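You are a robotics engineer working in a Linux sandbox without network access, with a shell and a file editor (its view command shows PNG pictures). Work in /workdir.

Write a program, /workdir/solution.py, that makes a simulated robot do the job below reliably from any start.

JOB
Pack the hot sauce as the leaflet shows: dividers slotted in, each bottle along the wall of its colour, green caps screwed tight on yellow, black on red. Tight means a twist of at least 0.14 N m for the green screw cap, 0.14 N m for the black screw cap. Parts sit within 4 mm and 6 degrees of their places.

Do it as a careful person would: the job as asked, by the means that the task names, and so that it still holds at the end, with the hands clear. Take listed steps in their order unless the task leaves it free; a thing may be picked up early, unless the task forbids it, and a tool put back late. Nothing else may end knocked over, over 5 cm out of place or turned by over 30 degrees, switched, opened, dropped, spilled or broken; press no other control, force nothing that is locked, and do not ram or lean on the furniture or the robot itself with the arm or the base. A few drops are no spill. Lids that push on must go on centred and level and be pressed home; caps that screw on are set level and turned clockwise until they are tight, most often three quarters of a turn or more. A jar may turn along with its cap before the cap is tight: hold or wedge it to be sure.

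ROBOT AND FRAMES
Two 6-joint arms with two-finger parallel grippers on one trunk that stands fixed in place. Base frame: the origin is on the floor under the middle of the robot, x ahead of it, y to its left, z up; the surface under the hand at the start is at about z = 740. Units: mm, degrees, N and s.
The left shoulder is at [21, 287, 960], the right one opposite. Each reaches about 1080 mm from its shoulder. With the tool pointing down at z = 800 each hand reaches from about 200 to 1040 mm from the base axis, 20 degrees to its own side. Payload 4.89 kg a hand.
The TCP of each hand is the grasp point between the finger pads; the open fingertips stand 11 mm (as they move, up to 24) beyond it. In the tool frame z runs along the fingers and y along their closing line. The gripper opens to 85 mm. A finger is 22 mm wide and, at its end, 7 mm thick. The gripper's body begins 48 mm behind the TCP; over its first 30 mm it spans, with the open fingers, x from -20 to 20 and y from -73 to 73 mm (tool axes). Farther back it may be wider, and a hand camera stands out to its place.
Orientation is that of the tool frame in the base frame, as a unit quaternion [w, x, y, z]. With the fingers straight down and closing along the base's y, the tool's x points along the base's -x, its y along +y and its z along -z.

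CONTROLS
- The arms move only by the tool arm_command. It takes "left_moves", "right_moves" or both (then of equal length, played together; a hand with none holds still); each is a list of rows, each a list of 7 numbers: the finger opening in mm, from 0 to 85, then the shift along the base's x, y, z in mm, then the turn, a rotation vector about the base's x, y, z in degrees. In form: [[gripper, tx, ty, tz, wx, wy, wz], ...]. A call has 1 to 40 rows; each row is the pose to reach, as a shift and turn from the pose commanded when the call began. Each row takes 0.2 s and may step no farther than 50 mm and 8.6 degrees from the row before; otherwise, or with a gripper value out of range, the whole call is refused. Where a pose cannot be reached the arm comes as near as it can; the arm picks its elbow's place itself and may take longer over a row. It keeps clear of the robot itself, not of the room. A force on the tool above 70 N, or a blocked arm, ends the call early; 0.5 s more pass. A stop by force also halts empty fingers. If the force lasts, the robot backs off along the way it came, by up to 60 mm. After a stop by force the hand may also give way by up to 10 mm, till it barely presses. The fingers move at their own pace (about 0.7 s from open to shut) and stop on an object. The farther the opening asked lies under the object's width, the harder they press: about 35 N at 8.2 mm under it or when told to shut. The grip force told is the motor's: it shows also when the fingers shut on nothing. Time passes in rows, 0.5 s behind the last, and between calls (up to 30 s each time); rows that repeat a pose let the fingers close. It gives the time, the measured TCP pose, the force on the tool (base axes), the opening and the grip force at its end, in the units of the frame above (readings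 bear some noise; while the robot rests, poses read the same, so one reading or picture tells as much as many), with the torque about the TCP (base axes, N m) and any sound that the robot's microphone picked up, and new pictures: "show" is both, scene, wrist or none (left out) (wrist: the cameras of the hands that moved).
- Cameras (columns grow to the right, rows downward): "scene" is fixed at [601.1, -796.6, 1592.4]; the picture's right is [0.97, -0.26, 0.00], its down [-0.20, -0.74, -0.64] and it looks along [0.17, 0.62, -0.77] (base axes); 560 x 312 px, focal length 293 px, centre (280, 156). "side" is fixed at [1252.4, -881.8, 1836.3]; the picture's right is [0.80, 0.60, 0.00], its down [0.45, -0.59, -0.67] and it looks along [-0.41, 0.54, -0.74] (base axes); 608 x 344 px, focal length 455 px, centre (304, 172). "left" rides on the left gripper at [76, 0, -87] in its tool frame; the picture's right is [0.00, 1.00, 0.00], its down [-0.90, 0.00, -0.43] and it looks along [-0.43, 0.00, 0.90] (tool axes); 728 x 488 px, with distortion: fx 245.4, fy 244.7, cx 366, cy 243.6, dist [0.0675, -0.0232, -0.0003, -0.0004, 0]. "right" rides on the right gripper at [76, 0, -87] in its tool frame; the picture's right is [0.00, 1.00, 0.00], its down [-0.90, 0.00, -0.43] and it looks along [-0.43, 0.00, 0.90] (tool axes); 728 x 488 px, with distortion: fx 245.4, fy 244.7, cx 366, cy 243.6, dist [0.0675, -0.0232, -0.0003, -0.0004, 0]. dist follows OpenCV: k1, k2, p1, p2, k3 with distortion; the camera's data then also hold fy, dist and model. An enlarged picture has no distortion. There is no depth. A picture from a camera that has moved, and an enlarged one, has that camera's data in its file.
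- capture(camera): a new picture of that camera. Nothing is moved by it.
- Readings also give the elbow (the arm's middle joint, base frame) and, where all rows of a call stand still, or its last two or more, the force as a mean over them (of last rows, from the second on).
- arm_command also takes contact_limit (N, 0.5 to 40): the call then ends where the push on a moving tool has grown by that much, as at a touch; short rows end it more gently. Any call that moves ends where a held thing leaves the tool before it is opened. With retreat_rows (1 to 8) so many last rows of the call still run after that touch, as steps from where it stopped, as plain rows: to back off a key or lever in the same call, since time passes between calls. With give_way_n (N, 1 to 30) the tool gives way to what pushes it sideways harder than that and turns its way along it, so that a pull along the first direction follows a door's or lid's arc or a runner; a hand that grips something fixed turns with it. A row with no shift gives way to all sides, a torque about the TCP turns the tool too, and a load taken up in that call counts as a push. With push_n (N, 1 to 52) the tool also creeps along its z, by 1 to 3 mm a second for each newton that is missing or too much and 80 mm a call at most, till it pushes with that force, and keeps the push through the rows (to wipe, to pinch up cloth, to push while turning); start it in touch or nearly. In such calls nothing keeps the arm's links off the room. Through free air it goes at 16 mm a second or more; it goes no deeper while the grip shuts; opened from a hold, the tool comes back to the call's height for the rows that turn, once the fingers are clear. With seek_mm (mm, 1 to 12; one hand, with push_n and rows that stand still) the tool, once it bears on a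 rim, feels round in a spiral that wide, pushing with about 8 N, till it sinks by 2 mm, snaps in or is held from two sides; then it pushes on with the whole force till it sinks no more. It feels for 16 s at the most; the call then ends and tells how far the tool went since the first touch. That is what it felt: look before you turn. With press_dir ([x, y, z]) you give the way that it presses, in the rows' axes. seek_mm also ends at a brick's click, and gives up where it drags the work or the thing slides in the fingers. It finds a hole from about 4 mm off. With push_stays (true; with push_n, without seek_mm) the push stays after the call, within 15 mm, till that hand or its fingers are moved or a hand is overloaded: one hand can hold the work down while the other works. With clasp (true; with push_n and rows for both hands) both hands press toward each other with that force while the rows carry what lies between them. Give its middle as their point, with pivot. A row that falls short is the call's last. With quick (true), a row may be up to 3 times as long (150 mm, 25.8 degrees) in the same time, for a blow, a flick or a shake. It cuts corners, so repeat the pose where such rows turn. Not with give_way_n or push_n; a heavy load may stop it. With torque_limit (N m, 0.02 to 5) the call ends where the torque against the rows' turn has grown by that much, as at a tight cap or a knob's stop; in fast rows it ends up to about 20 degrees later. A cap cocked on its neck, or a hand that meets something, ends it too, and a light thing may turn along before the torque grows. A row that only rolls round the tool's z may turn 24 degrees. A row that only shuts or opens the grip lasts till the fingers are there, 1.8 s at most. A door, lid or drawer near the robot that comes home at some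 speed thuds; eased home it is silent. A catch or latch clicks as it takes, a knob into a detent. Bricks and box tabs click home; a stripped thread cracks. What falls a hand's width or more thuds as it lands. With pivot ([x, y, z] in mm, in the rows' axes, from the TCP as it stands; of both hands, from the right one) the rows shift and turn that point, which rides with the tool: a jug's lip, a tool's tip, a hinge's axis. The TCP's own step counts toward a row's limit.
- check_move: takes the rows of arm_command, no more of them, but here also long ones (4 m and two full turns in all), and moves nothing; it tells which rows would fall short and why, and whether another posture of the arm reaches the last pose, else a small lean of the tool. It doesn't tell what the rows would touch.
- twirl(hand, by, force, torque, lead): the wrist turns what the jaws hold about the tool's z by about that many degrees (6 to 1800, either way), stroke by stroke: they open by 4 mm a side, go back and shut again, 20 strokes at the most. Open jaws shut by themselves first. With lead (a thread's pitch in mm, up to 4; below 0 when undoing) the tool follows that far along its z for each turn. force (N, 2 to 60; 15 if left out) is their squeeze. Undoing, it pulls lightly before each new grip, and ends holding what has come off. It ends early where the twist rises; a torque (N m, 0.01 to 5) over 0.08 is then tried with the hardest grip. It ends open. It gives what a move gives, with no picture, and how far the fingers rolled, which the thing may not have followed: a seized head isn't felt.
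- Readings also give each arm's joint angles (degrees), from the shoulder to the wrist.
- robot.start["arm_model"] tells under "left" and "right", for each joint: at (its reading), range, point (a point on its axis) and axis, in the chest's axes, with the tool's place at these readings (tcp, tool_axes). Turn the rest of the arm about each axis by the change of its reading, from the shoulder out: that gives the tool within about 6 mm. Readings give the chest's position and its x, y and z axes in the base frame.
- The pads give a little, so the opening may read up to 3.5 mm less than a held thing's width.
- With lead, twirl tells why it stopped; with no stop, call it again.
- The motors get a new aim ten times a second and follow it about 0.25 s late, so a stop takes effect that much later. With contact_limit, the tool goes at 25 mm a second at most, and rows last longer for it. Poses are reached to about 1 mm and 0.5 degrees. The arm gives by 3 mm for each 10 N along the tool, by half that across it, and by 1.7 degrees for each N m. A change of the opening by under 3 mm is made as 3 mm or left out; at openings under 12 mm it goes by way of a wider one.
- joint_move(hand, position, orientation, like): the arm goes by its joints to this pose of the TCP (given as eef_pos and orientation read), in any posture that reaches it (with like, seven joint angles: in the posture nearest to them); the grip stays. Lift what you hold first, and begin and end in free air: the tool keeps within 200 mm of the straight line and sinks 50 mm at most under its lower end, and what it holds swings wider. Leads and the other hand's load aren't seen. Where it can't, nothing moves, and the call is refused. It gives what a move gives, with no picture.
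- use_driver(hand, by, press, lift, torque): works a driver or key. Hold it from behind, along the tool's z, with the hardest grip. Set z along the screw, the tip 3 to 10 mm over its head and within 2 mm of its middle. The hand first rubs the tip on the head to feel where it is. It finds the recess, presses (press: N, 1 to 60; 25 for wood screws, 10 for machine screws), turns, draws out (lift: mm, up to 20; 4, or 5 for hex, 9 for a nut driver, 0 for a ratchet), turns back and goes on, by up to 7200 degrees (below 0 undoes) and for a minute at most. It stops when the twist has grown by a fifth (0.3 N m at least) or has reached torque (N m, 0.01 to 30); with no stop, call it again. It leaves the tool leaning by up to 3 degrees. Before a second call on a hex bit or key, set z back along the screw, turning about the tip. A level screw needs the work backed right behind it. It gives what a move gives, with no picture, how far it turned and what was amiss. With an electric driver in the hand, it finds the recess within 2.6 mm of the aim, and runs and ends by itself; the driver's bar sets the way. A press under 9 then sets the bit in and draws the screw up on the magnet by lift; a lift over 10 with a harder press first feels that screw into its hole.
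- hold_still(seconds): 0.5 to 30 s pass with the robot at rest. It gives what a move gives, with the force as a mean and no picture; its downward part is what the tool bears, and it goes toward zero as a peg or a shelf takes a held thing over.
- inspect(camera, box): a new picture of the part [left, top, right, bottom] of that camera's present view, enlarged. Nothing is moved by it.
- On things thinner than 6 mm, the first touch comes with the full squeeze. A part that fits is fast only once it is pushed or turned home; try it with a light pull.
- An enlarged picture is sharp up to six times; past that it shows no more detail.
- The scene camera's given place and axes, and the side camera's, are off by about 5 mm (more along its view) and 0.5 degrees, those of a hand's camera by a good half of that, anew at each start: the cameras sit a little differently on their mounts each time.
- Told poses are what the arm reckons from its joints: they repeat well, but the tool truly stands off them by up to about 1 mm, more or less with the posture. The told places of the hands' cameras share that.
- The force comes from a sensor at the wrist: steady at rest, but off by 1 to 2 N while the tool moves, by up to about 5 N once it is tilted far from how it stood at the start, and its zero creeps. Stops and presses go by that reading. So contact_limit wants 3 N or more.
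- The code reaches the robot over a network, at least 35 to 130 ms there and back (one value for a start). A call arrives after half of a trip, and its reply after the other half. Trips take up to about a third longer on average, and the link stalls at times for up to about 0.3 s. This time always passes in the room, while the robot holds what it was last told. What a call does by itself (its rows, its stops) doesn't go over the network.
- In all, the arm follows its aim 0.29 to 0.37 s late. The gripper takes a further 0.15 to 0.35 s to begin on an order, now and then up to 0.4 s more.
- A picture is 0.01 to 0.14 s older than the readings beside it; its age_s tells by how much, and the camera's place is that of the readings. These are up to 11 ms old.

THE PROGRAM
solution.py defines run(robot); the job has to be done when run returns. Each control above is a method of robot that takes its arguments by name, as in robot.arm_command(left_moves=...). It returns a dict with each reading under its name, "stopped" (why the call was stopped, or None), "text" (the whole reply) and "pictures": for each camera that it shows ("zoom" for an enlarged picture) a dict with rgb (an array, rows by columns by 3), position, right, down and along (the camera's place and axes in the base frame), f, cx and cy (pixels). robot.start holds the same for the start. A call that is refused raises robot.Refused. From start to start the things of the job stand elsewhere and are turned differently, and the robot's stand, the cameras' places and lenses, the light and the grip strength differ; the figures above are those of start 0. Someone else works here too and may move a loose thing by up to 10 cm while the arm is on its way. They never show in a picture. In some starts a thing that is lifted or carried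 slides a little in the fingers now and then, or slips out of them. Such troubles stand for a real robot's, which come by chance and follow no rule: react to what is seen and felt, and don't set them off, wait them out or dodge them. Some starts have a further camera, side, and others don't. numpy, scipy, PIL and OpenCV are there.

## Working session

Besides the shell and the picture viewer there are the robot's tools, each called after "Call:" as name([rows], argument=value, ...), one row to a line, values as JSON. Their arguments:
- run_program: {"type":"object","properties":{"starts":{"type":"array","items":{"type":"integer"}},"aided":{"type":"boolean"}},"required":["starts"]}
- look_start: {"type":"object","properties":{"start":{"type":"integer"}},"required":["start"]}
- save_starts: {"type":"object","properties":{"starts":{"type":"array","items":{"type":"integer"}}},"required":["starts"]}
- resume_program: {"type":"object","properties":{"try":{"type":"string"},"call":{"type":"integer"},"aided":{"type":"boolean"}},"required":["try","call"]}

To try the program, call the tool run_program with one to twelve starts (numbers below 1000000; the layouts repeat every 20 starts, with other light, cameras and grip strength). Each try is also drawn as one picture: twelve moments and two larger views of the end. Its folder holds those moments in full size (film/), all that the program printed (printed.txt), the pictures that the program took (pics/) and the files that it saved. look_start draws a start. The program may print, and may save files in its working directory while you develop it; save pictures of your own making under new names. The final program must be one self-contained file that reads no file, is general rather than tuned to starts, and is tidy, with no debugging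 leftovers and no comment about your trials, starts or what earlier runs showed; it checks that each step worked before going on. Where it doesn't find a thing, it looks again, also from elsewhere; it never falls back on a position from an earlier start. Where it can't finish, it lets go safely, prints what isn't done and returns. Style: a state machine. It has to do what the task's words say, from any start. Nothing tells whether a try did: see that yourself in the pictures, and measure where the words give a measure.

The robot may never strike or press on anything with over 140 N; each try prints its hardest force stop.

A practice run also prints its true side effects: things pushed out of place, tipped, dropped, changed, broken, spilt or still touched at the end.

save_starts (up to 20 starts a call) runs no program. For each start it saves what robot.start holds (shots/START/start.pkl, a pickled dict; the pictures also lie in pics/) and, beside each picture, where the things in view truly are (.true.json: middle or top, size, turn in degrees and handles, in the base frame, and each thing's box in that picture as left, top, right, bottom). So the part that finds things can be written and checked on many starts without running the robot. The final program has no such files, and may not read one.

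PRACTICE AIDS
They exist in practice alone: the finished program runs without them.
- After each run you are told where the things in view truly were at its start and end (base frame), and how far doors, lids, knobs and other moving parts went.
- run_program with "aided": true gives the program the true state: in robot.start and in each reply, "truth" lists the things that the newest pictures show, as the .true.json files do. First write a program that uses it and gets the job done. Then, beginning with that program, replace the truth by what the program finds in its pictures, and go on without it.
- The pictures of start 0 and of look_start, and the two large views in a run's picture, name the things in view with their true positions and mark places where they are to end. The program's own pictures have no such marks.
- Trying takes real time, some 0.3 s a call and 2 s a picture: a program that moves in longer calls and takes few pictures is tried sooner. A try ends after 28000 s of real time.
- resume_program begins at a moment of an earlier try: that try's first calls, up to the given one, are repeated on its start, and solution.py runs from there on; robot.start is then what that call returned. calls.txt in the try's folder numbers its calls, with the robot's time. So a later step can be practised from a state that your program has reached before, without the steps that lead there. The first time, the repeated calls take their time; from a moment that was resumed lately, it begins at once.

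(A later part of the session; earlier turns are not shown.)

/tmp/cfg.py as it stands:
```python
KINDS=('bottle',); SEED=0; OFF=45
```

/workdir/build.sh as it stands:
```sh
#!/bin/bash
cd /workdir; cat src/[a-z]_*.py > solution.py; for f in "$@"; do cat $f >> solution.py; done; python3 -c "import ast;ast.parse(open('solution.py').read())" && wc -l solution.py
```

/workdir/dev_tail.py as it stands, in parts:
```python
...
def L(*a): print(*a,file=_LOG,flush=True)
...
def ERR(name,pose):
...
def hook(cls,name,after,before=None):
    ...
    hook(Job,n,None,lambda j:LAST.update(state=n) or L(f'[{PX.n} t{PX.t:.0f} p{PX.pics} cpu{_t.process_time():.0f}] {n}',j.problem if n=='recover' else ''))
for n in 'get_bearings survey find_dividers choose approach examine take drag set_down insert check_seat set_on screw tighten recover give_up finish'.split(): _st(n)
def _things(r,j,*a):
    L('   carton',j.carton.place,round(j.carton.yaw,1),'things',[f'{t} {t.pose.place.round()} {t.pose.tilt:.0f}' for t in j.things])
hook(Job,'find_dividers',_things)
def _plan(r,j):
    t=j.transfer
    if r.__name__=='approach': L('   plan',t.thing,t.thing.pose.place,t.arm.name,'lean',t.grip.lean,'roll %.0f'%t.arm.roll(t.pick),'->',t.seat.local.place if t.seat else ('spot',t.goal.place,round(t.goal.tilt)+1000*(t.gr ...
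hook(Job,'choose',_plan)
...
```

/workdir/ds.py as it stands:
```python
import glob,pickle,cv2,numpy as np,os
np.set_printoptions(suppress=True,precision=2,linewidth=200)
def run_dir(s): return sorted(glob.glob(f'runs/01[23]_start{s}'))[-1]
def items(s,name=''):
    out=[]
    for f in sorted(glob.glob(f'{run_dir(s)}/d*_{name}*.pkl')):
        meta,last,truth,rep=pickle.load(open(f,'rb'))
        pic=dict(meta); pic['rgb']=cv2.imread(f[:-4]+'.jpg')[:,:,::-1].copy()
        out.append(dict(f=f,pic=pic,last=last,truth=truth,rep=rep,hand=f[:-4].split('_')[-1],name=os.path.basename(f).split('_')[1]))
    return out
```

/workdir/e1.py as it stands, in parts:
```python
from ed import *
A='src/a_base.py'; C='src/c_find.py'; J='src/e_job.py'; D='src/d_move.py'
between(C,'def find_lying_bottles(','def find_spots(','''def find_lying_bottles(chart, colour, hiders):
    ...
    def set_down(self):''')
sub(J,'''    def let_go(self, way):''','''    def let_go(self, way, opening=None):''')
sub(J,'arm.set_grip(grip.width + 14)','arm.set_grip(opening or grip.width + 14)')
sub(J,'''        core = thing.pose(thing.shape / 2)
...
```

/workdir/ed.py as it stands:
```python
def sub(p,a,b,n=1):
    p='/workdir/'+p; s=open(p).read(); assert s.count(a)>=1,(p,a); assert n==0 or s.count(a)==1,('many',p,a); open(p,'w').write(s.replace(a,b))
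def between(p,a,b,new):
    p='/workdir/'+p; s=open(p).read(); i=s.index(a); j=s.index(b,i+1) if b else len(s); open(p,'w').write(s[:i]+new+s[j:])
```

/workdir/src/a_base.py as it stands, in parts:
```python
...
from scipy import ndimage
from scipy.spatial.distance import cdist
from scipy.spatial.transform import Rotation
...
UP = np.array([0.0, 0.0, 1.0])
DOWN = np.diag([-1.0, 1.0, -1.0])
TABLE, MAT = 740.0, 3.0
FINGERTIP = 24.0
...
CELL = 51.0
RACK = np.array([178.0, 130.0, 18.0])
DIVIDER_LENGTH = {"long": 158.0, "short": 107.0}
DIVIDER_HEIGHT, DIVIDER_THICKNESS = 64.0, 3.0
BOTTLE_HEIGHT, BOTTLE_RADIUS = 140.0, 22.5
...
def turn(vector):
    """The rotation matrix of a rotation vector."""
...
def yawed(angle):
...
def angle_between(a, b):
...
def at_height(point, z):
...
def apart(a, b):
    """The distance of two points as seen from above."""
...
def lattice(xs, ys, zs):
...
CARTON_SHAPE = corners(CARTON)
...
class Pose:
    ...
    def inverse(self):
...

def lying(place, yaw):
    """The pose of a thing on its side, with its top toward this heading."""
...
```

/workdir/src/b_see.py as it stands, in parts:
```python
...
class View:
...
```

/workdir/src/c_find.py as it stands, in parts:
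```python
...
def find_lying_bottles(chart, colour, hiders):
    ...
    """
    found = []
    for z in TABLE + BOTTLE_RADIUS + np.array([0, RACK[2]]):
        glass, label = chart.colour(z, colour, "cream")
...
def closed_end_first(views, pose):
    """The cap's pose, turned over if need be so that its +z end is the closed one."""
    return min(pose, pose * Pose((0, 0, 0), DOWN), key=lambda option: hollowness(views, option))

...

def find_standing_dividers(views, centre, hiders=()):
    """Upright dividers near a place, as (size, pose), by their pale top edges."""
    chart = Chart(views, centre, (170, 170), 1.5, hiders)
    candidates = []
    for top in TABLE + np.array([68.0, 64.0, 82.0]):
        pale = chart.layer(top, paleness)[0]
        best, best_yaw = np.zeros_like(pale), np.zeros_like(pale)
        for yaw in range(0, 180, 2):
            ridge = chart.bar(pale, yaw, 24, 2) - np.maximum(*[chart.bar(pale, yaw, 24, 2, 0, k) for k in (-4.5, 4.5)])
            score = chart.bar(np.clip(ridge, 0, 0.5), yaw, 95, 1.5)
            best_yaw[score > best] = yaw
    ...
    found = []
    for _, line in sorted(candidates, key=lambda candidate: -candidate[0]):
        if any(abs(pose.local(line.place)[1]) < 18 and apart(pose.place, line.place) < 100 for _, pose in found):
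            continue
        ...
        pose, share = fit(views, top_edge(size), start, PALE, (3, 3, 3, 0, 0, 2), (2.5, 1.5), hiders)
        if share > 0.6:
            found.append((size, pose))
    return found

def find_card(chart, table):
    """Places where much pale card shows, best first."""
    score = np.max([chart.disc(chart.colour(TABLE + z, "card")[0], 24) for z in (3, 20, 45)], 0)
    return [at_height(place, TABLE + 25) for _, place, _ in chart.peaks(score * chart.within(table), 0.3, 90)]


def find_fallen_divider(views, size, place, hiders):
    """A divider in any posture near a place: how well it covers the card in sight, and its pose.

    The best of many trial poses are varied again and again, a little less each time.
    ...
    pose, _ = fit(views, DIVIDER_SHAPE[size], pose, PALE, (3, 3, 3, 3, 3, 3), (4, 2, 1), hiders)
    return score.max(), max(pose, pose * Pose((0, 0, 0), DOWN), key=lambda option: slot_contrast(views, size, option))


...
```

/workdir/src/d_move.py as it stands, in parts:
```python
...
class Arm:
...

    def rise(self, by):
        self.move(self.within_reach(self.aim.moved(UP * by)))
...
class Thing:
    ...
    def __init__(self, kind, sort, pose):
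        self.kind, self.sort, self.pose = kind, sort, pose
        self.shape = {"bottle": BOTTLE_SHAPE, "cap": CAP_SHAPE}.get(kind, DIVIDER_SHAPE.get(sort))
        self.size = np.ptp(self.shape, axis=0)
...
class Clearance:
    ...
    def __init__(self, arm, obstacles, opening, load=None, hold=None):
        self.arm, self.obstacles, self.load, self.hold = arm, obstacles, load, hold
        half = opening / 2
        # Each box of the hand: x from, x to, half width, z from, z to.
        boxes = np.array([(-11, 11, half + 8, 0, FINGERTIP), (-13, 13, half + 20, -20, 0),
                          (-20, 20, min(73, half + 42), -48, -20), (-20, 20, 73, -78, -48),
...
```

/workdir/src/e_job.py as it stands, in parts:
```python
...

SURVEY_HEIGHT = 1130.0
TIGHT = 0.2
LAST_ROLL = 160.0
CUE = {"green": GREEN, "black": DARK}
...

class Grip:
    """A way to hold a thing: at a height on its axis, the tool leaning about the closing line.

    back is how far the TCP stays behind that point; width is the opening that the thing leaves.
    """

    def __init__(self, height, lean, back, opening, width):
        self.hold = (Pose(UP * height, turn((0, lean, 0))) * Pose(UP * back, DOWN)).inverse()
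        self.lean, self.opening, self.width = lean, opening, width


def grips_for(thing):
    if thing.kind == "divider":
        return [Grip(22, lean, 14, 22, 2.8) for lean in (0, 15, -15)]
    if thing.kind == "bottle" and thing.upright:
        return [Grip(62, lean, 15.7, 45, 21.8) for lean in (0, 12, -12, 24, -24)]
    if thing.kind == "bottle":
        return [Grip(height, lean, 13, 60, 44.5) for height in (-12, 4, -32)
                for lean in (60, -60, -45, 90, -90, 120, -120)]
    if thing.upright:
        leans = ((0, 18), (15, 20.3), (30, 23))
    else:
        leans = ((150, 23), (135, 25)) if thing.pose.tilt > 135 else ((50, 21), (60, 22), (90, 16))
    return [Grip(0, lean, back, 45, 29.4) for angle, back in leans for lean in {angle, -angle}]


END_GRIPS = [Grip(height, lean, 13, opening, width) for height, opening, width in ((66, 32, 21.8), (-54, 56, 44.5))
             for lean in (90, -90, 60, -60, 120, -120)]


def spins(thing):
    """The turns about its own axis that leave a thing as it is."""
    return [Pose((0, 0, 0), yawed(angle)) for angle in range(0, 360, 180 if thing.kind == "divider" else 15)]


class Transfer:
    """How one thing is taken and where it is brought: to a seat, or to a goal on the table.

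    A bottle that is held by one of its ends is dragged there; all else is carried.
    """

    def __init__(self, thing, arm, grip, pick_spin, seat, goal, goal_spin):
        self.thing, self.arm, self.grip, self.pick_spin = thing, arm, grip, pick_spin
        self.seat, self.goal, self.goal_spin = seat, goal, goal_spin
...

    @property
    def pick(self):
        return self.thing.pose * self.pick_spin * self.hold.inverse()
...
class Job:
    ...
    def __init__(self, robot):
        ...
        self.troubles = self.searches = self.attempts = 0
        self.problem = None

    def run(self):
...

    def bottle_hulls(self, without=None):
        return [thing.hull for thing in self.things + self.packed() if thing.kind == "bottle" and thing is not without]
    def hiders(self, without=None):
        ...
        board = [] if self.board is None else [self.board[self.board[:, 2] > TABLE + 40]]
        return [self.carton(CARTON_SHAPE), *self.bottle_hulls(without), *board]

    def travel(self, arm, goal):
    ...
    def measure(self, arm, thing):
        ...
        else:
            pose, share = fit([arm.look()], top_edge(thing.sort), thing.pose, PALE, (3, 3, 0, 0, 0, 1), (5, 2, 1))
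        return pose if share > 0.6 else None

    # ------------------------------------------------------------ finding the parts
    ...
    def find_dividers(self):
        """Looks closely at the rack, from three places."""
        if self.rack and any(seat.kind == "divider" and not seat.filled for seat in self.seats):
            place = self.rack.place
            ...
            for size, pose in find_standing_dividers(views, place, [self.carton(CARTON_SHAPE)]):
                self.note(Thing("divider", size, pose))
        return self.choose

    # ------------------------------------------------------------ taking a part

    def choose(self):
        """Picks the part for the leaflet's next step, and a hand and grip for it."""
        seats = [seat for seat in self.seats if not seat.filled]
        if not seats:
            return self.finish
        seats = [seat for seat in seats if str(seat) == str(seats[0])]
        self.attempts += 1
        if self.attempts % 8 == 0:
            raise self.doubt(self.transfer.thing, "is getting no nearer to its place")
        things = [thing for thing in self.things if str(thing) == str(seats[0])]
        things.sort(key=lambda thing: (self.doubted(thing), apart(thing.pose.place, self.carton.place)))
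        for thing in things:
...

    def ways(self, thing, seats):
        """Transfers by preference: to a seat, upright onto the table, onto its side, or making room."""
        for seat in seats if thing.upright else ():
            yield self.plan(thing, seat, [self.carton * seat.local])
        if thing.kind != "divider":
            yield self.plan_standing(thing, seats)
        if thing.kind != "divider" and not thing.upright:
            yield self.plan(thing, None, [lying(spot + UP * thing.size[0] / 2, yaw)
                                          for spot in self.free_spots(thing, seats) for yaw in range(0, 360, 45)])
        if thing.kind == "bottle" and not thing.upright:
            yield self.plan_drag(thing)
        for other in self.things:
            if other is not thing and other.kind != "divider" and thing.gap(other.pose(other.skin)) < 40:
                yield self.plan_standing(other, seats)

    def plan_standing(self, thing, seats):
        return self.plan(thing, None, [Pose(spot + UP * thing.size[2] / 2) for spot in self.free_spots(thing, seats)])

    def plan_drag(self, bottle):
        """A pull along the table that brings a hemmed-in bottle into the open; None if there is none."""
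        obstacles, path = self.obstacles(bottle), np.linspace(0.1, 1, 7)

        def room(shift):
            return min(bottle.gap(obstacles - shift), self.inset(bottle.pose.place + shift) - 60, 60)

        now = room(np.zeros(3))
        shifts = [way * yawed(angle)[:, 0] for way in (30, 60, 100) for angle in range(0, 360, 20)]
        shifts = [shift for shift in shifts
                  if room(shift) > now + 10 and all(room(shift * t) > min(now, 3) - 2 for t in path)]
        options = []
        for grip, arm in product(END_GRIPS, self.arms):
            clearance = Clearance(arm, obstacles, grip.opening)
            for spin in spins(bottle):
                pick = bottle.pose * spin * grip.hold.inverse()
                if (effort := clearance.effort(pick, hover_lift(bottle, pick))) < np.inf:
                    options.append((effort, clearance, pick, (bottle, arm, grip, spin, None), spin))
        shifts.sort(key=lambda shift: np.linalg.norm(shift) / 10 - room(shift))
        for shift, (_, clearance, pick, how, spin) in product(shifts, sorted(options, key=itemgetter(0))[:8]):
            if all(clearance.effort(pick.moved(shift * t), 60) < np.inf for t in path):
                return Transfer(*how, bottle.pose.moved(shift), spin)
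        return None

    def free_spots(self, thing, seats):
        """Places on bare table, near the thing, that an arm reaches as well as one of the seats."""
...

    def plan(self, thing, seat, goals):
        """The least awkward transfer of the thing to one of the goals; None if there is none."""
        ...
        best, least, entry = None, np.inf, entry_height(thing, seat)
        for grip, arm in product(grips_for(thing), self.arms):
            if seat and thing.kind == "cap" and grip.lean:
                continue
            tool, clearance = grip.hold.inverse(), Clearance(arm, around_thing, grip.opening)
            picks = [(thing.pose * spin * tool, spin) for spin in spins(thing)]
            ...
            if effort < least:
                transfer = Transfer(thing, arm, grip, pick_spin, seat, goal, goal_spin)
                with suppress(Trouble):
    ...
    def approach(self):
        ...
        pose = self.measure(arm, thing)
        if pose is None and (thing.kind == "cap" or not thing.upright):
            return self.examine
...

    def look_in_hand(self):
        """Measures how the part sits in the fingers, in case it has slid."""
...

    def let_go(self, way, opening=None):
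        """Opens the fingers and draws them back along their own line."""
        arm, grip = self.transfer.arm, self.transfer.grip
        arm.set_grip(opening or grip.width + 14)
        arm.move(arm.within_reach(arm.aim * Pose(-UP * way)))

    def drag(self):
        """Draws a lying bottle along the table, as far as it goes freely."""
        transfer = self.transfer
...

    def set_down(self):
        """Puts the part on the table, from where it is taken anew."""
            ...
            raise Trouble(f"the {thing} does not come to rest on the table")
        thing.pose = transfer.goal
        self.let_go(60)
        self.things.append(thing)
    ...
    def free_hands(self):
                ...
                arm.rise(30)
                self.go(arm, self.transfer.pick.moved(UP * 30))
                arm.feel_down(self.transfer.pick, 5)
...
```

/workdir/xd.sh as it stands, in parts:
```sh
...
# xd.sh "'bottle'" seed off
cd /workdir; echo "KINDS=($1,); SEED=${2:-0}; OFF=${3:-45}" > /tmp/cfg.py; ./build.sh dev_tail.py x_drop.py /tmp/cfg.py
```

```bash
cd /workdir && cp -r src src_030
python3 - <<'E'
from ed import *
# ---- vision
between('src/c_find.py','def find_standing_dividers','    found = []\n    for _, line','''def find_standing_dividers(views, centre, hiders=()):
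    """Dividers that stand in the rack, as (size, pose), by their pale top edges."""
    chart, top = Chart(views, centre, (130, 130), 1.5, hiders), TABLE + RACK_FLOOR + DIVIDER_HEIGHT
    pale = chart.layer(top, paleness)[0]
    scores = []
    for yaw in range(0, 180, 2):
        ridge = chart.bar(pale, yaw, 24, 2) - np.maximum(*[chart.bar(pale, yaw, 24, 2, 0, k) for k in (-4.5, 4.5)])
        scores.append(chart.bar(np.clip(ridge, 0, 0.5), yaw, 95, 1.5))
    scores = np.array(scores)
''')
sub('src/c_find.py','''    for _, line in sorted(candidates, key=lambda candidate: -candidate[0]):
''','''    for _, place, index in chart.peaks(scores.max(0), 0.12, 25):
        line = Pose(at_height(place, top), yawed(2 * scores[:, index[0], index[1]].argmax()))
''')
sub('src/c_find.py','''        if share > 0.6:
            found.append((size, pose))''','''        if share > 0.6 and abs(pose.place[2] - start.place[2]) < 3:
            found.append((size, pose))''')
sub('src/a_base.py','RACK = np.array([178.0, 130.0, 18.0])\n','RACK = np.array([178.0, 130.0, 18.0])\nRACK_FLOOR = 4.0\n')
between('src/c_find.py','def find_card(','def find_fallen_divider','''def find_card(chart, table):
    """Places on the table where a patch of pale card shows, best first."""
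    cards = [chart.colour(TABLE + z, "card")[0] for z in (3, 20, 45)]
    score = np.max([chart.disc(card, 24) - 2 * chart.disc(card, 150, 110) for card in cards], 0)
    score *= chart.disc(chart.within(table), 50) > 0.99
    return [at_height(place, TABLE + 25) for _, place, _ in chart.peaks(score, 0.25, 110)]


''')
sub('src/c_find.py','''    """A divider in any posture near a place: how well it covers the card in sight, and its pose.
''','''    """The pose of a divider in any posture near a place; None if there is none.
''')
sub('src/c_find.py','''    return score.max(), max(pose, pose * Pose((0, 0, 0), DOWN), key=lambda option: slot_contrast(views, size, option))
''','''    contrast, pose = max(((slot_contrast(views, size, option), option) for option in (pose, pose * TURNED_OVER)),
                         key=itemgetter(0))
    return pose if score.max() > 0.5 and contrast > 0.1 else None
''')
sub('src/c_find.py','min(pose, pose * Pose((0, 0, 0), DOWN), key','min(pose, pose * TURNED_OVER, key')
sub('src/a_base.py','def lying(place, yaw):','AS_IT_IS, TURNED_OVER = Pose((0, 0, 0)), Pose((0, 0, 0), DOWN)\n\n\ndef lying(place, yaw):')
sub('src/a_base.py','from scipy.spatial.distance','from scipy.spatial import ConvexHull\nfrom scipy.spatial.distance')
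# ---- moving
sub('src/d_move.py','''        half = opening / 2
''','''        half, tip = opening / 2, np.interp(opening, (60, 72), (FINGERTIP, 18.5))
''')
sub('src/d_move.py','half + 8, 0, FINGERTIP)','half + 8, 0, tip)')
sub('src/d_move.py','''        self.kind, self.sort, self.pose = kind, sort, pose
''','''        self.kind, self.sort, self.pose, self.examined = kind, sort, pose, False
''')
sub('src/d_move.py','''    def rise(self, by):''','''    def stroke(self, shift):
        """Moves sideways while pressing lightly on what lies under the fingertips."""
        count = min(int(np.linalg.norm(shift) / 5) + 1, 36)
        rows = [(*shift * max(k, 0) / count, 0, 0, 0) for k in range(-3, count + 1)]
        self.send(rows, push_n=6, press_dir=[0, 0, -1], contact_limit=18)
        self.aim = self.pose

    def rise(self, by):''')
# ---- job
J='src/e_job.py'
between(J,'class Grip:','def spins(','''class Grip:
    """A way to hold a thing: at a site on it, the tool leaning from the site's z about the closing line.

    back is how far the TCP stays behind the site; width is the opening that the thing leaves.
    """

    def __init__(self, site, lean, back, opening, width):
        self.hold = (site * Pose((0, 0, 0), turn((0, lean, 0))) * Pose(UP * back, DOWN)).inverse()
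        self.lean, self.opening, self.width = lean, opening, width


def grips_for(thing):
    if thing.kind == "divider":
        return [Grip(Pose(UP * 22), lean, 14, 22, 2.8) for lean in (0, 15, -15)]
    if thing.kind == "bottle" and thing.upright:
        return [Grip(Pose(UP * 62), lean, 15.7, 45, 21.8) for lean in (0, 12, -12, 24, -24)]
    if thing.kind == "bottle":
        return [Grip(Pose(UP * height), lean, 13, 60, 44.5) for height in (-12, 4, -32)
                for lean in (60, -60, -45, 90, -90, 120, -120)]
    if thing.upright:
        leans = ((0, 18), (15, 20.3), (30, 23))
    else:
        leans = ((150, 23), (135, 25)) if thing.pose.tilt > 135 else ((50, 21), (60, 22), (90, 16))
    return [Grip(AS_IT_IS, lean, back, 45, 29.4) for angle, back in leans for lean in {angle, -angle}]


def edge_grips(divider):
    """Grips on the long edges of a flat divider, which leave its middle free for the other hand."""
    return [Grip(Pose((side * along, 0, 0), turn((90, 0, 0)) @ yawed(yaw)), 0, 16, 73, DIVIDER_HEIGHT - 0.5)
            for along in {36, divider.size[0] / 2 - 17.5} for side in (-1, 1) for yaw in (0, 180)]


''')
between(J,'class Transfer:','    @property\n    def pick','''class Transfer:
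    """How one thing is taken, where it is brought, and the state that brings it there."""

    def __init__(self, thing, arm, grip, pick_spin, errand, goal, goal_spin, seat=None):
        self.thing, self.arm, self.grip, self.hold, self.pick_spin = thing, arm, grip, grip.hold, pick_spin
        self.errand, self.goal, self.goal_spin, self.seat = errand, goal, goal_spin, seat

''')
sub(J,'''    def bottle_hulls(self''','''    def higher_than(self, thing):
        """The obstacles round a thing, without what it rests on."""
        points = self.obstacles(thing)
        return points[points[:, 2] > thing.hull[:, 2].min() + 2]

    def bottle_hulls(self''')
sub(J,'''        return [self.carton(CARTON_SHAPE), *self.bottle_hulls(without), *board]
''','''        dividers = [thing.pose(thing.shape * (1, 2, 1)) for thing in self.things
                    if thing.kind == "divider" and thing is not without]
        return [self.carton(CARTON_SHAPE), *self.bottle_hulls(without), *dividers, *board]
''')
sub(J,'''        else:
            pose, share = fit([arm.look()], top_edge(thing.sort), thing.pose, PALE, (3, 3, 0, 0, 0, 1), (5, 2, 1))
''','''        else:
            shape = top_edge(thing.sort) if thing.pose.tilt < 60 else thing.shape
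            pose, share = fit([arm.look()], shape, thing.pose, PALE, (3, 3, 0, 0, 0, 1), (5, 2, 1))
''')
sub(J,'''        if self.rack and any(seat.kind == "divider" and not seat.filled for seat in self.seats):''','''        if self.rack and self.lacking_dividers():''')
sub(J,'''                self.note(Thing("divider", size, pose))
        return self.choose
''','''                self.note(Thing("divider", size, pose))
        return self.find_fallen_dividers if self.lacking_dividers() else self.choose

    def lacking_dividers(self):
        return [size for size in DIVIDER_LENGTH if self.lacks("divider", size)]

    def find_fallen_dividers(self):
        """Looks from all sides at the places where pale card shows."""
        for place in find_card(Chart(self.chart.views, hiders=self.hiders()), self.table)[:3]:
            views = self.look_around(place, 210) if self.lacking_dividers() else None
            for size in self.lacking_dividers():
                if pose := find_fallen_divider(views, size, place, self.hiders()):
                    self.things.append(Thing("divider", size, pose))
                    self.things[-1].examined = True
        return self.choose
''')
between(J,'    def ways(self','    def free_spots','''    def ways(self, thing, seats):
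        """Transfers by preference: to a seat, into a better posture, into the open, or making room."""
        for seat in seats if thing.upright or thing.kind == "divider" else ():
            yield self.plan(thing, self.set_on if thing.kind == "cap" else self.insert, [self.carton * seat.local], seat)
        if thing.kind == "divider":
            yield from (self.plan_hand_over(thing, arm, seats[0]) for arm in self.arms)
        else:
            yield self.plan_standing(thing, seats)
        if thing.kind != "divider" and not thing.upright:
            yield self.plan(thing, self.set_down, [lying(spot + UP * thing.size[0] / 2, yaw)
                                                   for spot in self.free_spots(thing, seats) for yaw in range(0, 360, 45)])
        yield self.plan_drag(thing)
        for other in self.things:
            if other is not thing and thing.gap(other.pose(other.skin)) < 40:
                yield other.kind != "divider" and self.plan_standing(other, seats) or self.plan_drag(other)

    def plan_standing(self, thing, seats):
        spots = self.free_spots(thing, seats)
        return self.plan(thing, self.set_down, [Pose(spot + UP * thing.size[2] / 2) for spot in spots])

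    def plan_hand_over(self, divider, arm, seat):
        """One hand holds a flat divider up by its edges, with its top toward the other hand."""
        goals = [Pose(MEETING_PLACE, yawed(yaw) @ turn((45 * arm.side, 0, 0))) for yaw in (0, -20, 20)]
        if abs(divider.pose.axes[2, 1]) > 0.99:
            return self.plan(divider, self.hand_over, goals, seat, edge_grips(divider), [arm])
        return None

    def plan_drag(self, thing):
        """A stroke of the fingertips that draws a low thing into the open; None if there is none."""
        if thing.upright and thing.kind != "cap":
            return None
        everything, higher = self.obstacles(thing), self.higher_than(thing)
        sides, path = ConvexHull(thing.hull[:, :2]).equations, np.linspace(0.1, 1, 7)

        def room(points, shift):
            gap = ((points - shift)[:, :2] @ sides[:, :2].T + sides[:, 2]).max(1).min()
            return min(gap, self.inset(thing.pose.place + shift) - 80, 50)

        enough, least = room(everything, 0) + 10, min(room(higher, 0), 4) - 3
        shifts = [way * yawed(angle)[:, 0] for way in (35, 70, 105, 140, 175) for angle in range(0, 360, 15)]
        shifts = [shift for shift in shifts
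                  if room(everything, shift) > enough and all(room(higher, shift * t) > least for t in path)]
        shifts.sort(key=lambda shift: np.linalg.norm(shift) / 10 - room(everything, shift) + self.chance.normal(0, 3))
        spots = {"divider": lattice((0, -32, 32), [0], (0, -22, 22)), "bottle": lattice([0], [0], (-12, -45, 12))}
        options = []
        for spot, yaw, lean, arm in product(spots.get(thing.kind, [(0, 0, 0)]), range(0, 360, 30), (0, 25, -25), self.arms):
            top = thing.pose(spot) + UP * (thing.size[1] / 2 + 11 * np.sin(np.radians(abs(lean))))
            grip = Grip(thing.pose.inverse() * Pose(top, yawed(yaw)), lean, FINGERTIP, 14, 0)
            clearance, pick = Clearance(arm, higher, grip.opening), thing.pose * grip.hold.inverse()
            if (effort := clearance.effort(pick, hover_lift(thing, pick))) < np.inf:
                options.append((effort + apart(top, thing.pose.place) / 2, clearance, pick, grip))
        for shift, (_, clearance, pick, grip) in product(shifts[:20], sorted(options, key=itemgetter(0))[:12]):
            if all(clearance.effort(pick.moved(shift * t), 60) < np.inf for t in path):
                return Transfer(thing, clearance.arm, grip, AS_IT_IS, self.drag, thing.pose.moved(shift), AS_IT_IS)
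        return None

''')
sub(J,'''    def plan(self, thing, seat, goals):''','''    def plan(self, thing, errand, goals, seat=None, grips=None, arms=None):''')
sub(J,'''        for grip, arm in product(grips_for(thing), self.arms):''','''        higher = self.higher_than(thing)
        for grip, arm in product(grips or grips_for(thing), arms or self.arms):''')
sub(J,'Clearance(arm, around_thing, grip.opening)','Clearance(arm, higher, grip.opening)')
sub(J,'Transfer(thing, arm, grip, pick_spin, seat, goal, goal_spin)','Transfer(thing, arm, grip, pick_spin, errand, goal, goal_spin, seat)')
between(J,'        if pose is None and (thing.kind == "cap"','    def look_in_hand','''        touch = self.drag if transfer.errand == self.drag else self.take
        if pose is None and thing.kind == "bottle" and thing.upright:
            raise self.doubt(thing, "is not where it was")
        if pose is None:
            return touch if thing.examined else self.examine
        same = apart(pose.place, thing.pose.place) < 5 and angle_between(pose.axes[:, 2], thing.pose.axes[:, 2]) < 15
        thing.pose = pose
        return touch if same else self.choose

    def examine(self):
        """Looks at a part from all sides, to tell how it rests."""
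        thing = self.transfer.thing
        place, hiders = thing.pose.place, self.hiders(thing)
        views = self.look_around(place, thing.size.max() + 50)
        if thing.kind == "cap":
            pose = find_cap(views, cap_postures(place, 15), 18, hiders)
            pose = pose and closed_end_first(views, pose)
        elif thing.kind == "bottle":
            pose = next(iter(find_lying_bottles(Chart(views, place, (130, 130), hiders=hiders), thing.sort, hiders)), None)
        else:
            pose = find_fallen_divider(views, thing.sort, place, hiders)
        if pose is None:
            raise self.doubt(thing, "is not where it was")
        thing.pose, thing.examined = pose, True
        return self.choose

    def grasp(self, transfer):
        """Brings the open fingers to the part and shuts them on it."""
        arm, thing, pick = transfer.arm, transfer.thing, transfer.pick
        if arm.feel_down(pick, 6) and arm.pose.place[2] > pick.place[2] + 2:
            raise self.doubt(thing, "cannot be reached for something in the way")
        arm.set_grip(0.0)
        if abs(arm.read("opening") - transfer.grip.width) > 1.2 + 0.04 * transfer.grip.width:
            arm.set_grip(transfer.grip.opening)
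            raise self.doubt(thing, "does not feel right between the fingers")
        offset = arm.pose.local(thing.pose.place) - transfer.hold.place
        transfer.hold = transfer.hold.moved(offset * (1, 0, 1))

    def take(self):
        transfer = self.transfer
        arm, hover = transfer.arm, transfer.hover
        arm.move(hover)
        self.grasp(transfer)
        arm.loaded = True
        self.things.remove(transfer.thing)
        arm.move(hover)
        return transfer.errand

    def drag(self):
        """Draws a thing along with the fingertips on its top."""
        transfer = self.transfer
        arm, thing = transfer.arm, transfer.thing
        arm.move(transfer.hover)
        if not arm.feel_down(transfer.pick.moved(-UP * 6), 4):
            raise self.doubt(thing, "is not under the fingertips")
        start = arm.pose.place
        arm.stroke(at_height(transfer.goal.place - thing.pose.place, 0))
        thing.pose = thing.pose.moved(at_height(arm.pose.place - start, 0))
        arm.rise(60)
        return self.examine

    def hand_over(self):
        """Holds the divider up, and takes it by its top edge with the other hand."""
        first, thing = self.transfer, self.transfer.thing
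        giver, taker = sorted(self.arms, key=lambda arm: arm is not first.arm)
        self.travel(giver, first.tool_for(first.goal))
        grip, held = grips_for(thing)[0], Thing(thing.kind, thing.sort, giver.pose * first.hold)
        spin, goal_spin = (min(spins(held), key=lambda spin: abs(taker.roll(pose * spin * grip.hold.inverse())))
                           for pose in (held.pose, self.carton * first.seat.local))
        second = Transfer(held, taker, grip, spin, self.insert, None, goal_spin, first.seat)
        taker.set_grip(grip.opening)
        self.go(taker, second.pick * Pose(-UP * 45))
        held.pose = self.measure(taker, held) or held.pose
        self.grasp(second)
        self.let_go(90)
        held.pose = Pose(thing.pose.place + UP * DIVIDER_HEIGHT / 2, yawed(thing.pose.yaw))
        self.transfer, taker.loaded = second, True
        return self.insert

''')
between(J,'    def drag(self):\n        """Draws a lying','    def set_down','')
sub(J,'''    def let_go(self, way, opening=None):''','''    def let_go(self, way):''')
sub(J,'arm.set_grip(opening or grip.width + 14)','arm.set_grip(grip.width + 14)')
sub(J,'''        thing.pose = transfer.goal
''','''        thing.pose, thing.examined = transfer.goal, False
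''')
sub(J,'SURVEY_HEIGHT = 1130.0\n','SURVEY_HEIGHT = 1130.0\nMEETING_PLACE = (560.0, 0.0, 1020.0)\n')
sub(J,'''        self.problem = None
''','''        self.problem, self.chance = None, np.random.default_rng(0)
''')
sub('dev_tail.py',"find_dividers choose approach examine take drag","find_dividers find_fallen_dividers choose approach examine take drag hand_over")
sub('dev_tail.py',"t.seat.local.place if t.seat else ('spot',t.goal.place,round(t.goal.tilt)+1000*(t.grip in END_GRIPS)))","t.errand.__name__,t.seat.local.place if t.seat else (t.goal.place,round(t.goal.tilt)))")
sub('dev_tail.py',"hook(Job,'find_dividers',_things)","hook(Job,'find_dividers',_things)\nhook(Job,'find_fallen_dividers',lambda r,j:L('   fallen',[(str(t),t.pose.place.round(),round(t.pose.tilt),ERR('divider',t.pose)) for t in j.things if t.examined]))\nhook(Arm,'stroke',lambda r,a,s:L('   stroke',s,a.reading['stopped'],a.pose.place,a.read('force')))")
E
cat x_drop.py xd.sh sd.py
```

```text
# ---- DEV: lets go of parts in mid-carry, to practise the recovery
RNG=None; DROPPED={}
_send=Arm.send
def send(self,rows,**o):
    global RNG
    j=JOB; t=j.transfer
    if self.loaded and t.seat and t.thing.kind in KINDS and not o and LAST['state'] in('insert','set_on') and DROPPED.get(sum(s.filled for s in j.seats)) is None and len(rows)>3:
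        RNG=RNG or np.random.default_rng(int(abs(j.robot.start['pictures']['left']['rgb'].astype(int).sum()))+SEED)
        P=[self.aim.place+np.array(r[:3]) for r in rows]
        ok=[k for k,p in enumerate(P) if k>1 and (np.abs(j.carton.local(p))[:2]>CARTON[:2]/2+OFF).any()]
        DROPPED[sum(s.filled for s in j.seats)]=1
        if ok:
            k=RNG.choice(ok); w=t.grip.width+8
            mv=[[0.0 if i<k-2 else w,*map(float,r)] for i,r in enumerate(rows[:k+2])]
            self.reading=self.robot.arm_command(**{f'{self.name}_moves':mv}); self.aim=self.pose; self.grip=w; self.loaded=False
            self.robot.hold_still(seconds=1); j.troubles=0
            T=self.robot.capture(camera='scene').get('truth') or []
            T=[x for x in T if t.thing.kind in x['name'] and t.thing.sort in x['name'] and not any(apart(x['centre'],q.pose.place)<8 for q in j.things+j.packed() if q.kind==t.thing.kind)]
            L('DROP',t.thing,'at',P[k].round(),'->',[(x['centre'],x['tilt']) for x in T])
            raise Trouble('dev drop')
    return _send(self,rows,**o)
Arm.send=send
_choose=Job.choose
def choose(j):
    s=[s for s in j.seats if not s.filled]
    if s and ['divider','bottle','cap'].index(s[0].kind)>max(['divider','bottle','cap'].index(k) for k in KINDS): return j.finish
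    if j.troubles>4: return j.give_up
    return _choose(j)
Job.choose=choose
_print=print
def print(*a,**k): _print(*a,**k) if k or 'CRASH' in str(a[0]) else L('PRINT',*a)
#!/bin/bash
# xd.sh "'bottle'" seed off
cd /workdir; echo "KINDS=($1,); SEED=${2:-0}; OFF=${3:-45}" > /tmp/cfg.py; ./build.sh dev_tail.py x_drop.py /tmp/cfg.py
import sys,glob,re
for d in sorted([d for a in sys.argv[1:] for d in glob.glob(f'runs/{a}*')]):
    Ls=open(d+'/log.txt').read().split('\n'); o=[]
    for l in Ls:
        if l.startswith('DROP'): o.append('\n  '+re.sub(r'\.0|\.','',l[5:]).replace(' bottle','').replace(' cap','').replace(' divider',''))
        elif '] recover' in l and 'dev drop' not in l: o.append(f"#{l.split()[0][1:]}:"+l.split('recover')[1].strip()[-34:]+';')
        elif l.startswith('   plan') and 'spot' in l: o.append('spot'+l.split(',')[-1].strip(' )')+'/'+l.split('lean ')[1].split()[0])
        elif 'Traceback' in l: o.append('CRASH')
        elif l.startswith('PRINT Not done'): o.append('\n  left %d'%(l.split('(')[0].count(',')+1))
    print(d[5:],' '.join(o))
```

```bash
cd /workdir && python3 - <<'E'
from ed import *
J='src/e_job.py'
between(J,'        taker.set_grip(grip.opening)\n','        return self.insert\n','''        ready = second.pick * Pose(-UP * 45)
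        taker.set_grip(grip.opening)
        self.go(taker, ready)
        held.pose = self.measure(taker, held) or held.pose
        try:
            self.grasp(second)
        except Trouble:
            taker.move(ready)
            raise
        # Should the divider have to be put back, it goes where it lay.
        held.pose = Pose(thing.pose.place + UP * DIVIDER_HEIGHT / 2, yawed(thing.pose.yaw))
        self.transfer, taker.loaded = second, True
        giver.set_grip(first.grip.opening + 6)
        giver.move(giver.aim * Pose(-UP * 90))
''')
sub(J,'''                self.go(arm, self.transfer.pick.moved(UP * 30))''','''                self.travel(arm, self.transfer.hover)''')
sub('sd.py',"""elif l.startswith('   plan') and 'spot' in l: o.append('spot'+l.split(',')[-1].strip(' )')+'/'+l.split('lean ')[1].split()[0])""","""elif l.startswith('   plan') and not re.search('-> (insert|set_on)',l): o.append(l.split('-> ')[1].split()[0]+'/'+l.split('lean ')[1].split()[0])""")
E
./xd.sh "'divider'" 0 25
```

```text
1795 solution.py
```

Call:
run_program(starts=[0,14], aided=true)

```text
start 0: the program ran to its end; ended at 805 s after 423 calls; force stops 0; side effects: none; picture: runs/031_start0/film.png
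truly, at the start (base frame, mm): sauce carton middle [729.0, -67.0, 777.0], turned -143.0 degrees; long divider middle [857.0, 250.0, 776.0], turned -90.0 degrees; short divider middle [815.0, 250.0, 776.0], turned -90.0 degrees; short divider middle [773.0, 250.0, 776.0], turned -90.0 degrees; yellow sauce bottle middle [604.0, -472.0, 810.0], turned -11.0 degrees; yellow sauce bottle middle [681.0, -263.0, 810.0], turned 41.0 degrees; yellow sauce bottle middle [568.0, -271.0, 810.0], turned -158.0 degrees; red sauce bottle middle [875.0, -340.0, 810.0], turned -100.0 degrees; red sauce bottle middle [887.0, -50.0, 810.0], turned -71.0 degrees; red sauce bottle middle [858.0, -467.0, 810.0], turned -93.0 degrees; green screw cap middle [616.0, 167.0, 748.0], turned -174.0 degrees; green screw cap middle [523.0, -184.0, 748.0], turned -161.0 degrees; green screw cap middle [674.0, 270.0, 748.0], turned 42.0 degrees; black screw cap middle [787.0, 125.0, 748.0], turned -169.0 degrees; black screw cap middle [812.0, -567.0, 748.0], turned 11.0 degrees; black screw cap middle [616.0, 98.0, 748.0], turned -119.0 degrees
truly, at the end (base frame, mm): sauce carton middle [728.0, -67.0, 777.0], turned -143.0 degrees; long divider middle [729.0, -67.0, 779.0], turned 37.0 degrees; short divider middle [709.0, -82.0, 779.0], turned -53.0 degrees; short divider middle [749.0, -52.0, 779.0], turned 127.0 degrees; yellow sauce bottle middle [604.0, -472.0, 810.0], turned -11.0 degrees; yellow sauce bottle middle [681.0, -263.0, 810.0], turned 41.0 degrees; yellow sauce bottle middle [568.0, -271.0, 810.0], turned -158.0 degrees; red sauce bottle middle [875.0, -340.0, 810.0], turned -100.0 degrees; red sauce bottle middle [887.0, -50.0, 810.0], turned -71.0 degrees; red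 sauce bottle middle [858.0, -467.0, 810.0], turned -93.0 degrees; green screw cap middle [590.0, 189.0, 748.0], turned 171.0 degrees; green screw cap middle [523.0, -184.0, 748.0], turned -161.0 degrees; green screw cap middle [674.0, 270.0, 748.0], turned 42.0 degrees; black screw cap middle [787.0, 125.0, 748.0], turned -169.0 degrees; black screw cap middle [812.0, -567.0, 748.0], turned 11.0 degrees; black screw cap middle [616.0, 98.0, 748.0], turned -119.0 degrees

start 14: the program ran to its end; ended at 862 s after 448 calls; force stops 0; side effects: none; picture: runs/031_start14/film.png
truly, at the start (base frame, mm): sauce carton middle [697.0, 62.0, 777.0], turned 110.0 degrees; long divider middle [757.0, 350.0, 776.0], turned -90.0 degrees; short divider middle [715.0, 350.0, 776.0], turned -90.0 degrees; short divider middle [673.0, 350.0, 776.0], turned -90.0 degrees; yellow sauce bottle middle [774.0, -309.0, 810.0], turned -12.0 degrees; yellow sauce bottle middle [603.0, -247.0, 810.0], turned 34.0 degrees; yellow sauce bottle middle [565.0, -162.0, 810.0], turned -34.0 degrees; red sauce bottle middle [534.0, -453.0, 810.0], turned -178.0 degrees; red sauce bottle middle [647.0, -345.0, 810.0], turned -55.0 degrees; red sauce bottle middle [870.0, -391.0, 810.0], turned 20.0 degrees; green screw cap middle [451.0, -2.0, 748.0], turned 142.0 degrees; green screw cap middle [633.0, -476.0, 748.0], turned -21.0 degrees; green screw cap middle [567.0, 257.0, 748.0], turned -1.0 degrees; black screw cap middle [476.0, 459.0, 748.0], turned -147.0 degrees; black screw cap middle [726.0, -127.0, 748.0], turned 72.0 degrees; black screw cap middle [573.0, 342.0, 748.0], turned -155.0 degrees
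truly, at the end (base frame, mm): sauce carton middle [697.0, 62.0, 777.0], turned 110.0 degrees; long divider middle [750.0, 303.0, 790.0], turned -122.0 degrees; short divider middle [715.0, 350.0, 776.0], turned -90.0 degrees; short divider middle [673.0, 350.0, 776.0], turned -90.0 degrees; yellow sauce bottle middle [774.0, -309.0, 810.0], turned -12.0 degrees; yellow sauce bottle middle [603.0, -247.0, 810.0], turned 34.0 degrees; yellow sauce bottle middle [565.0, -162.0, 810.0], turned -34.0 degrees; red sauce bottle middle [534.0, -453.0, 810.0], turned -178.0 degrees; red sauce bottle middle [647.0, -345.0, 810.0], turned -55.0 degrees; red sauce bottle middle [870.0, -391.0, 810.0], turned 20.0 degrees; green screw cap middle [451.0, -2.0, 748.0], turned 142.0 degrees; green screw cap middle [633.0, -476.0, 748.0], turned -21.0 degrees; green screw cap middle [567.0, 257.0, 748.0], turned -1.0 degrees; black screw cap middle [476.0, 459.0, 748.0], turned -147.0 degrees; black screw cap middle [726.0, -127.0, 748.0], turned 72.0 degrees; black screw cap middle [573.0, 342.0, 748.0], turned -155.0 degrees
```

```bash
cd /workdir && python3 sd.py 031; grep -v '   pic' runs/031_start0/log.txt | sed -n '14,75p' | cut -c1-170
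```

```text
031_start0 
  long at [804 120 908] -> [([812, 144, 781], 56)] 
  short at [743 108 908] -> [([711, 156, 741], 90)] drag/0 drag/0 drag/0 drag/0 drag/0 drag/0 #238: is getting no nearer to its place; set_down/0 drag/0 hand_over/0 
  short at [ 626  -32 1045] -> [([592, 33, 743], 89)] hand_over/0 
  left 12
031_start14 
  long at [740 267 908] -> [([750, 303, 790], 0)] #90:there is no clear way for the hand; #123:there is no clear way for the hand; #156:there is no clear way for the hand; #189:there is no clear way for the hand; #222:there is no clear way for the hand; #255:there is no clear way for the hand; #288:there is no clear way for the hand; #321:there is no clear way for the hand; #346:there is no clear way for the hand; #371:there is no clear way for the hand; #412:there is no clear way for the hand; #445:there is no clear way for the hand; 
  left 15
PRINT Trouble: dev drop
[57 t114 p21 cpu16] survey 
[75 t139 p29 cpu23] find_dividers 
   carton [729.1 -66.  777. ] -143.2 things ['red bottle [ 858. -466.  810.] 0', 'red bottle [ 876. -340.  810.] 0', 'red bottle [888. -50. 810.] 0', 'yellow bottle [ 604
[82 t160 p32 cpu23] find_fallen_dividers 
   fallen [('long divider', array([812., 144., 779.]), 57, 'err [-0.4  0.3 -1.7] yaw 0.2 ttilt 56')]
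[90 t174 p36 cpu25] choose 
   plan long divider [811.6 144.3 779.3] left lean 0 roll -63 -> insert [0. 0. 2.]
[90 t174 p36 cpu25] approach 
   measure long divider 0.94 (array([ 1.5, -0.2,  0. ]), 'err [ 1.1  0.1 -1.7] yaw 0.1 ttilt 56')
[94 t183 p37 cpu25] take 
   feel False at [789.5 126.3 799.2] above goal 0.1
   held 2.7 29 [ 1.2 -1.  -0.3]
[98 t190 p37 cpu25] insert 
   carton 0.99 err [-0.4  0.7  0. ] yaw 0.1 ttilt 0
   feel True at [728.6 -66.5 812.8] above goal 4.2
[105 t206 p38 cpu26] check_seat 
   held 0.0 28 [ 0.4 -0.1  0. ]
   feel True at [729.  -65.4 834.6] above goal 5.6
[109 t212 p38 cpu26] choose 
   plan short divider [767.9 250.5 775.4] left lean 0 roll -87 -> insert [25.5  0.   2. ]
[109 t212 p38 cpu26] approach 
   measure short divider 0.95 (array([-0.1,  0.5,  0. ]), 'err [-3.1  1.  -0.6] yaw -0.1 ttilt 5')
[112 t219 p39 cpu26] take 
   feel False at [767.9 250.5 811.3] above goal -0.1
   held 3.3 29 [ 8.1 -2.3  0.5]
[116 t226 p39 cpu26] insert 
DROP short divider at [743. 108. 908.] -> [([711.0, 156.0, 741.0], 90)]
[119 t230 p40 cpu26] recover dev drop
PRINT Trouble: dev drop
[120 t231 p40 cpu26] survey 
[138 t257 p48 cpu32] find_dividers 
   carton [728.6 -66.1 777. ] -143.1 things ['red bottle [ 858. -467.  810.] 0', 'red bottle [ 875. -340.  810.] 0', 'red bottle [887. -50. 810.] 0', 'yellow bottle [ 604
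[145 t276 p51 cpu32] find_fallen_dividers 
   fallen [('short divider', array([712., 157., 741.]), 90, 'err [0.7 0.8 0.2] yaw 0.1 ttilt 90')]
[153 t290 p55 cpu34] choose 
   plan short divider [711.7 156.8 741.2] left lean 0 roll 11 -> drag (array([693.6,  89.2, 741.2]), 90)
[153 t290 p55 cpu36] approach 
   measure short divider 1.0 (array([0.1, 0.2, 0. ]), 'err [0.7 1.  0.2] yaw 0.1 ttilt 90')
[156 t298 p56 cpu36] drag 
   feel True at [712.  156.6 767.1] above goal 6.4
   stroke [-18.2 -67.8   0. ] None [695.   90.8 767. ] [1.6 4.2 6.3]
[160 t307 p56 cpu36] examine 
   examined [706.4 141.8 740.8] 89 err [ 0.4  0.8 -0.2] yaw -0.3 ttilt 90
[168 t320 p60 cpu37] choose 
   plan short divider [706.4 141.8 740.8] left lean 0 roll 12 -> drag (array([706.4, 106.8, 740.8]), 89)
[168 t320 p60 cpu38] approach 
   measure short divider 1.0 (array([0.2, 0.3, 0. ]), 'err [ 0.6  1.2 -0.2] yaw -0.3 ttilt 90')
[170 t325 p61 cpu38] drag 
   feel True at [706.6 142.  767. ] above goal 6.7
   stroke [ -0.2 -35.3   0. ] None [706.  107.7 767. ] [0.5 3.4 6. ]
[174 t333 p61 cpu38] examine 
   examined [706.7 141.7 740.9] 90 err [-0.3  0.7 -0.1] yaw 0.3 ttilt 90
[182 t346 p65 cpu40] choose 
   plan short divider [706.7 141.7 740.9] left lean 0 roll 12 -> drag (array([706.7, 106.7, 740.9]), 90)
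[182 t346 p65 cpu41] approach 
   measure short divider 1.0 (array([0.4, 0.2, 0. ]), 'err [ 0.1  0.9 -0.1] yaw 0.3 ttilt 90')
[184 t351 p66 cpu41] drag 
   feel True at [707.7 141.5 767.2] above goal 6.8
   stroke [ -0.4 -35.2   0. ] None [707.  106.9 767. ] [-0.6  3.1  5.3]
[188 t359 p66 cpu41] examine 
   examined [708.1 141.2 740.5] 90 err [ 0.1  0.2 -0.5] yaw 0.3 ttilt 90
```

```bash
cd /workdir && grep -v '   pic' runs/031_start0/log.txt | sed -n '100,175p' | grep -v 'carton \[' | cut -c1-150; python3 - <<'E'
from tv import *
R=Run('031_start0'); ns=R.nums('examine'); ims=[R.view(n).raw[:,:,::-1] for n in (ns[0],ns[1],ns[-4])]
R=Run('031_start0'); ims+=[R.view(n).raw[:,:,::-1] for n in R.nums('hand_over')]; ims.append(cv2.imread('runs/031_start14/film/'+sorted(os.listdir('runs/031_start14/film'))[6]))
sheet([cv2.resize(i,(400,268),interpolation=cv2.INTER_AREA) for i in ims],3)
E
```

```text
   stroke [ -9.2 -34.1   0. ] None [700.2 109.3 766.9] [0.8 3.4 6.6]
[230 t437 p81 cpu48] examine 
   examined [707.7 140.8 740.7] 89 err [ 0.7  0.8 -0.3] yaw 0.5 ttilt 90
[238 t450 p85 cpu50] choose 
[238 t450 p85 cpu50] recover the short divider is getting no nearer to its place
PRINT Trouble: the short divider is getting no nearer to its place
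[239 t453 p85 cpu50] survey 
[257 t478 p93 cpu56] find_dividers 
[264 t498 p96 cpu56] find_fallen_dividers 
   fallen [('short divider', array([708., 141., 741.]), 89, 'err [ 0.7  0.5 -0.1] yaw 0.4 ttilt 90')]
[289 t547 p108 cpu61] choose 
   plan short divider [820.2 251.1 773.9] left lean 0 roll -87 -> insert [25.5  0.   2. ]
[289 t547 p108 cpu61] approach 
   measure short divider 0.97 (array([ 0.1, -0. ,  0. ]), 'err [ 3.3  1.1 -2.1] yaw 0.0 ttilt 5')
[294 t561 p109 cpu61] take 
   feel False at [820.6 251.4 810.1] above goal 0.2
   held 3.3 30 [-8.9 -0.4  2.2]
[298 t568 p109 cpu61] insert 
   carton 0.99 err [0.4 0.9 0. ] yaw 0.0 ttilt 0
   feel False at [707.8 -80.6 837.3] above goal -0.2
[304 t580 p110 cpu61] check_seat 
   held 0.0 28 [-0.1 -0.5 -0.4]
   feel True at [707.9 -80.8 834.6] above goal 5.6
[308 t586 p110 cpu61] choose 
   plan green cap [615.5 165.5 748.5] left lean 0 roll 12 -> set_down (array([590. , 190. , 748.5]), 0)
[308 t586 p110 cpu64] approach 
   measure green cap 0.98 (array([0.1, 1.8, 0. ]), 'err [-0.4  0.3  0.5] yaw -6.0 ttilt 0')
[311 t594 p111 cpu64] take 
   feel False at [615.9 167.3 766.8] above goal 0.3
   held 29.1 34 [-0.5 -0.7  0. ]
[315 t601 p111 cpu64] set_down 
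   feel True at [590.1 189.5 767.1] above goal 8.3
[319 t608 p111 cpu64] choose 
   plan short divider [707.7 140.5 740.9] left lean 0 roll 12 -> drag (array([682.9, 165.3, 740.9]), 89)
[319 t608 p111 cpu65] approach 
   measure short divider 1.0 (array([0. , 0.2, 0. ]), 'err [ 0.7  0.7 -0.1] yaw 0.5 ttilt 90')
[322 t612 p112 cpu66] drag 
   feel True at [707.9 141.2 767.3] above goal 6.9
   stroke [-24.8  24.5   0. ] None [683.6 164.8 767. ] [ 0.7 -2.4  6.4]
[326 t620 p112 cpu66] examine 
   examined [683.2 161.1 740.5] 91 err [ 0.2  0.1 -0.5] yaw 0.0 ttilt 90
[334 t633 p116 cpu67] choose 
   plan short divider [683.2 161.1 740.5] left lean 0 roll -66 -> hand_over [-25.5   0.    2. ]
[334 t633 p116 cpu67] approach 
   measure short divider 0.95 (array([ 0.3, -0.2,  0. ]), 'err [ 0.5 -0.  -0.5] yaw -0.1 ttilt 90')
[338 t642 p117 cpu67] take 
   feel False at [673.8 195.9 756. ] above goal -0.6
   held 63.9 35 [-0.3 -0.4  4. ]
[342 t648 p117 cpu67] hand_over 
   measure short divider 0.77 (array([0.5, 1.6, 0. ]), 'err [ 0.9  1.5 -1. ] yaw -0.1 ttilt 45')
   feel False at [ 552.4  -20.9 1045.1] above goal -0.2
   held 2.7 30 [-0.8  1.4  0.6]
[351 t667 p118 cpu67] insert 
   heard ['heard: thud']
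DROP short divider at [ 626.  -32. 1045.] -> [([592.0, 33.0, 743.0], 89)]
[355 t674 p119 cpu67] recover dev drop
PRINT Trouble: dev drop
[355 t674 p119 cpu67] survey 
[375 t702 p127 cpu74] find_dividers 
[382 t722 p130 cpu74] find_fallen_dividers 
   fallen [('short divider', array([592.,  33., 742.]), 89, 'err [ 0.1 -0.1 -0.7] yaw 0.5 ttilt 89')]
[390 t737 p134 cpu77] choose 
   plan short divider [592.1  32.9 742.3] left lean 0 roll -19 -> hand_over [-25.5   0.    2. ]
[390 t737 p134 cpu77] approach 
   measure short divider 0.97 (array([-0.3,  0.3,  0. ]), 'err [-0.2  0.2 -0.7] yaw 0.4 ttilt 89')
[393 t744 p135 cpu77] take 
   feel False at [617.    8.8 759.2] above goal -0.1
   held 64.5 36 [-1.7 -0.7  3.8]
[397 t750 p135 cpu77] hand_over 
   measure short divider 0.86 (array([-0.4,  1.3,  0. ]), 'err [ 0.9  0.6 -0.3] yaw -0.6 ttilt 45')
   feel False at [ 568.7  -22.2 1045.3] above goal 0.2
   held 2.7 30 [1.1 1.9 1.4]
[406 t771 p136 cpu77] insert 
   carton 0.99 err [0.7 0.9 0. ] yaw -0.1 ttilt 0
```

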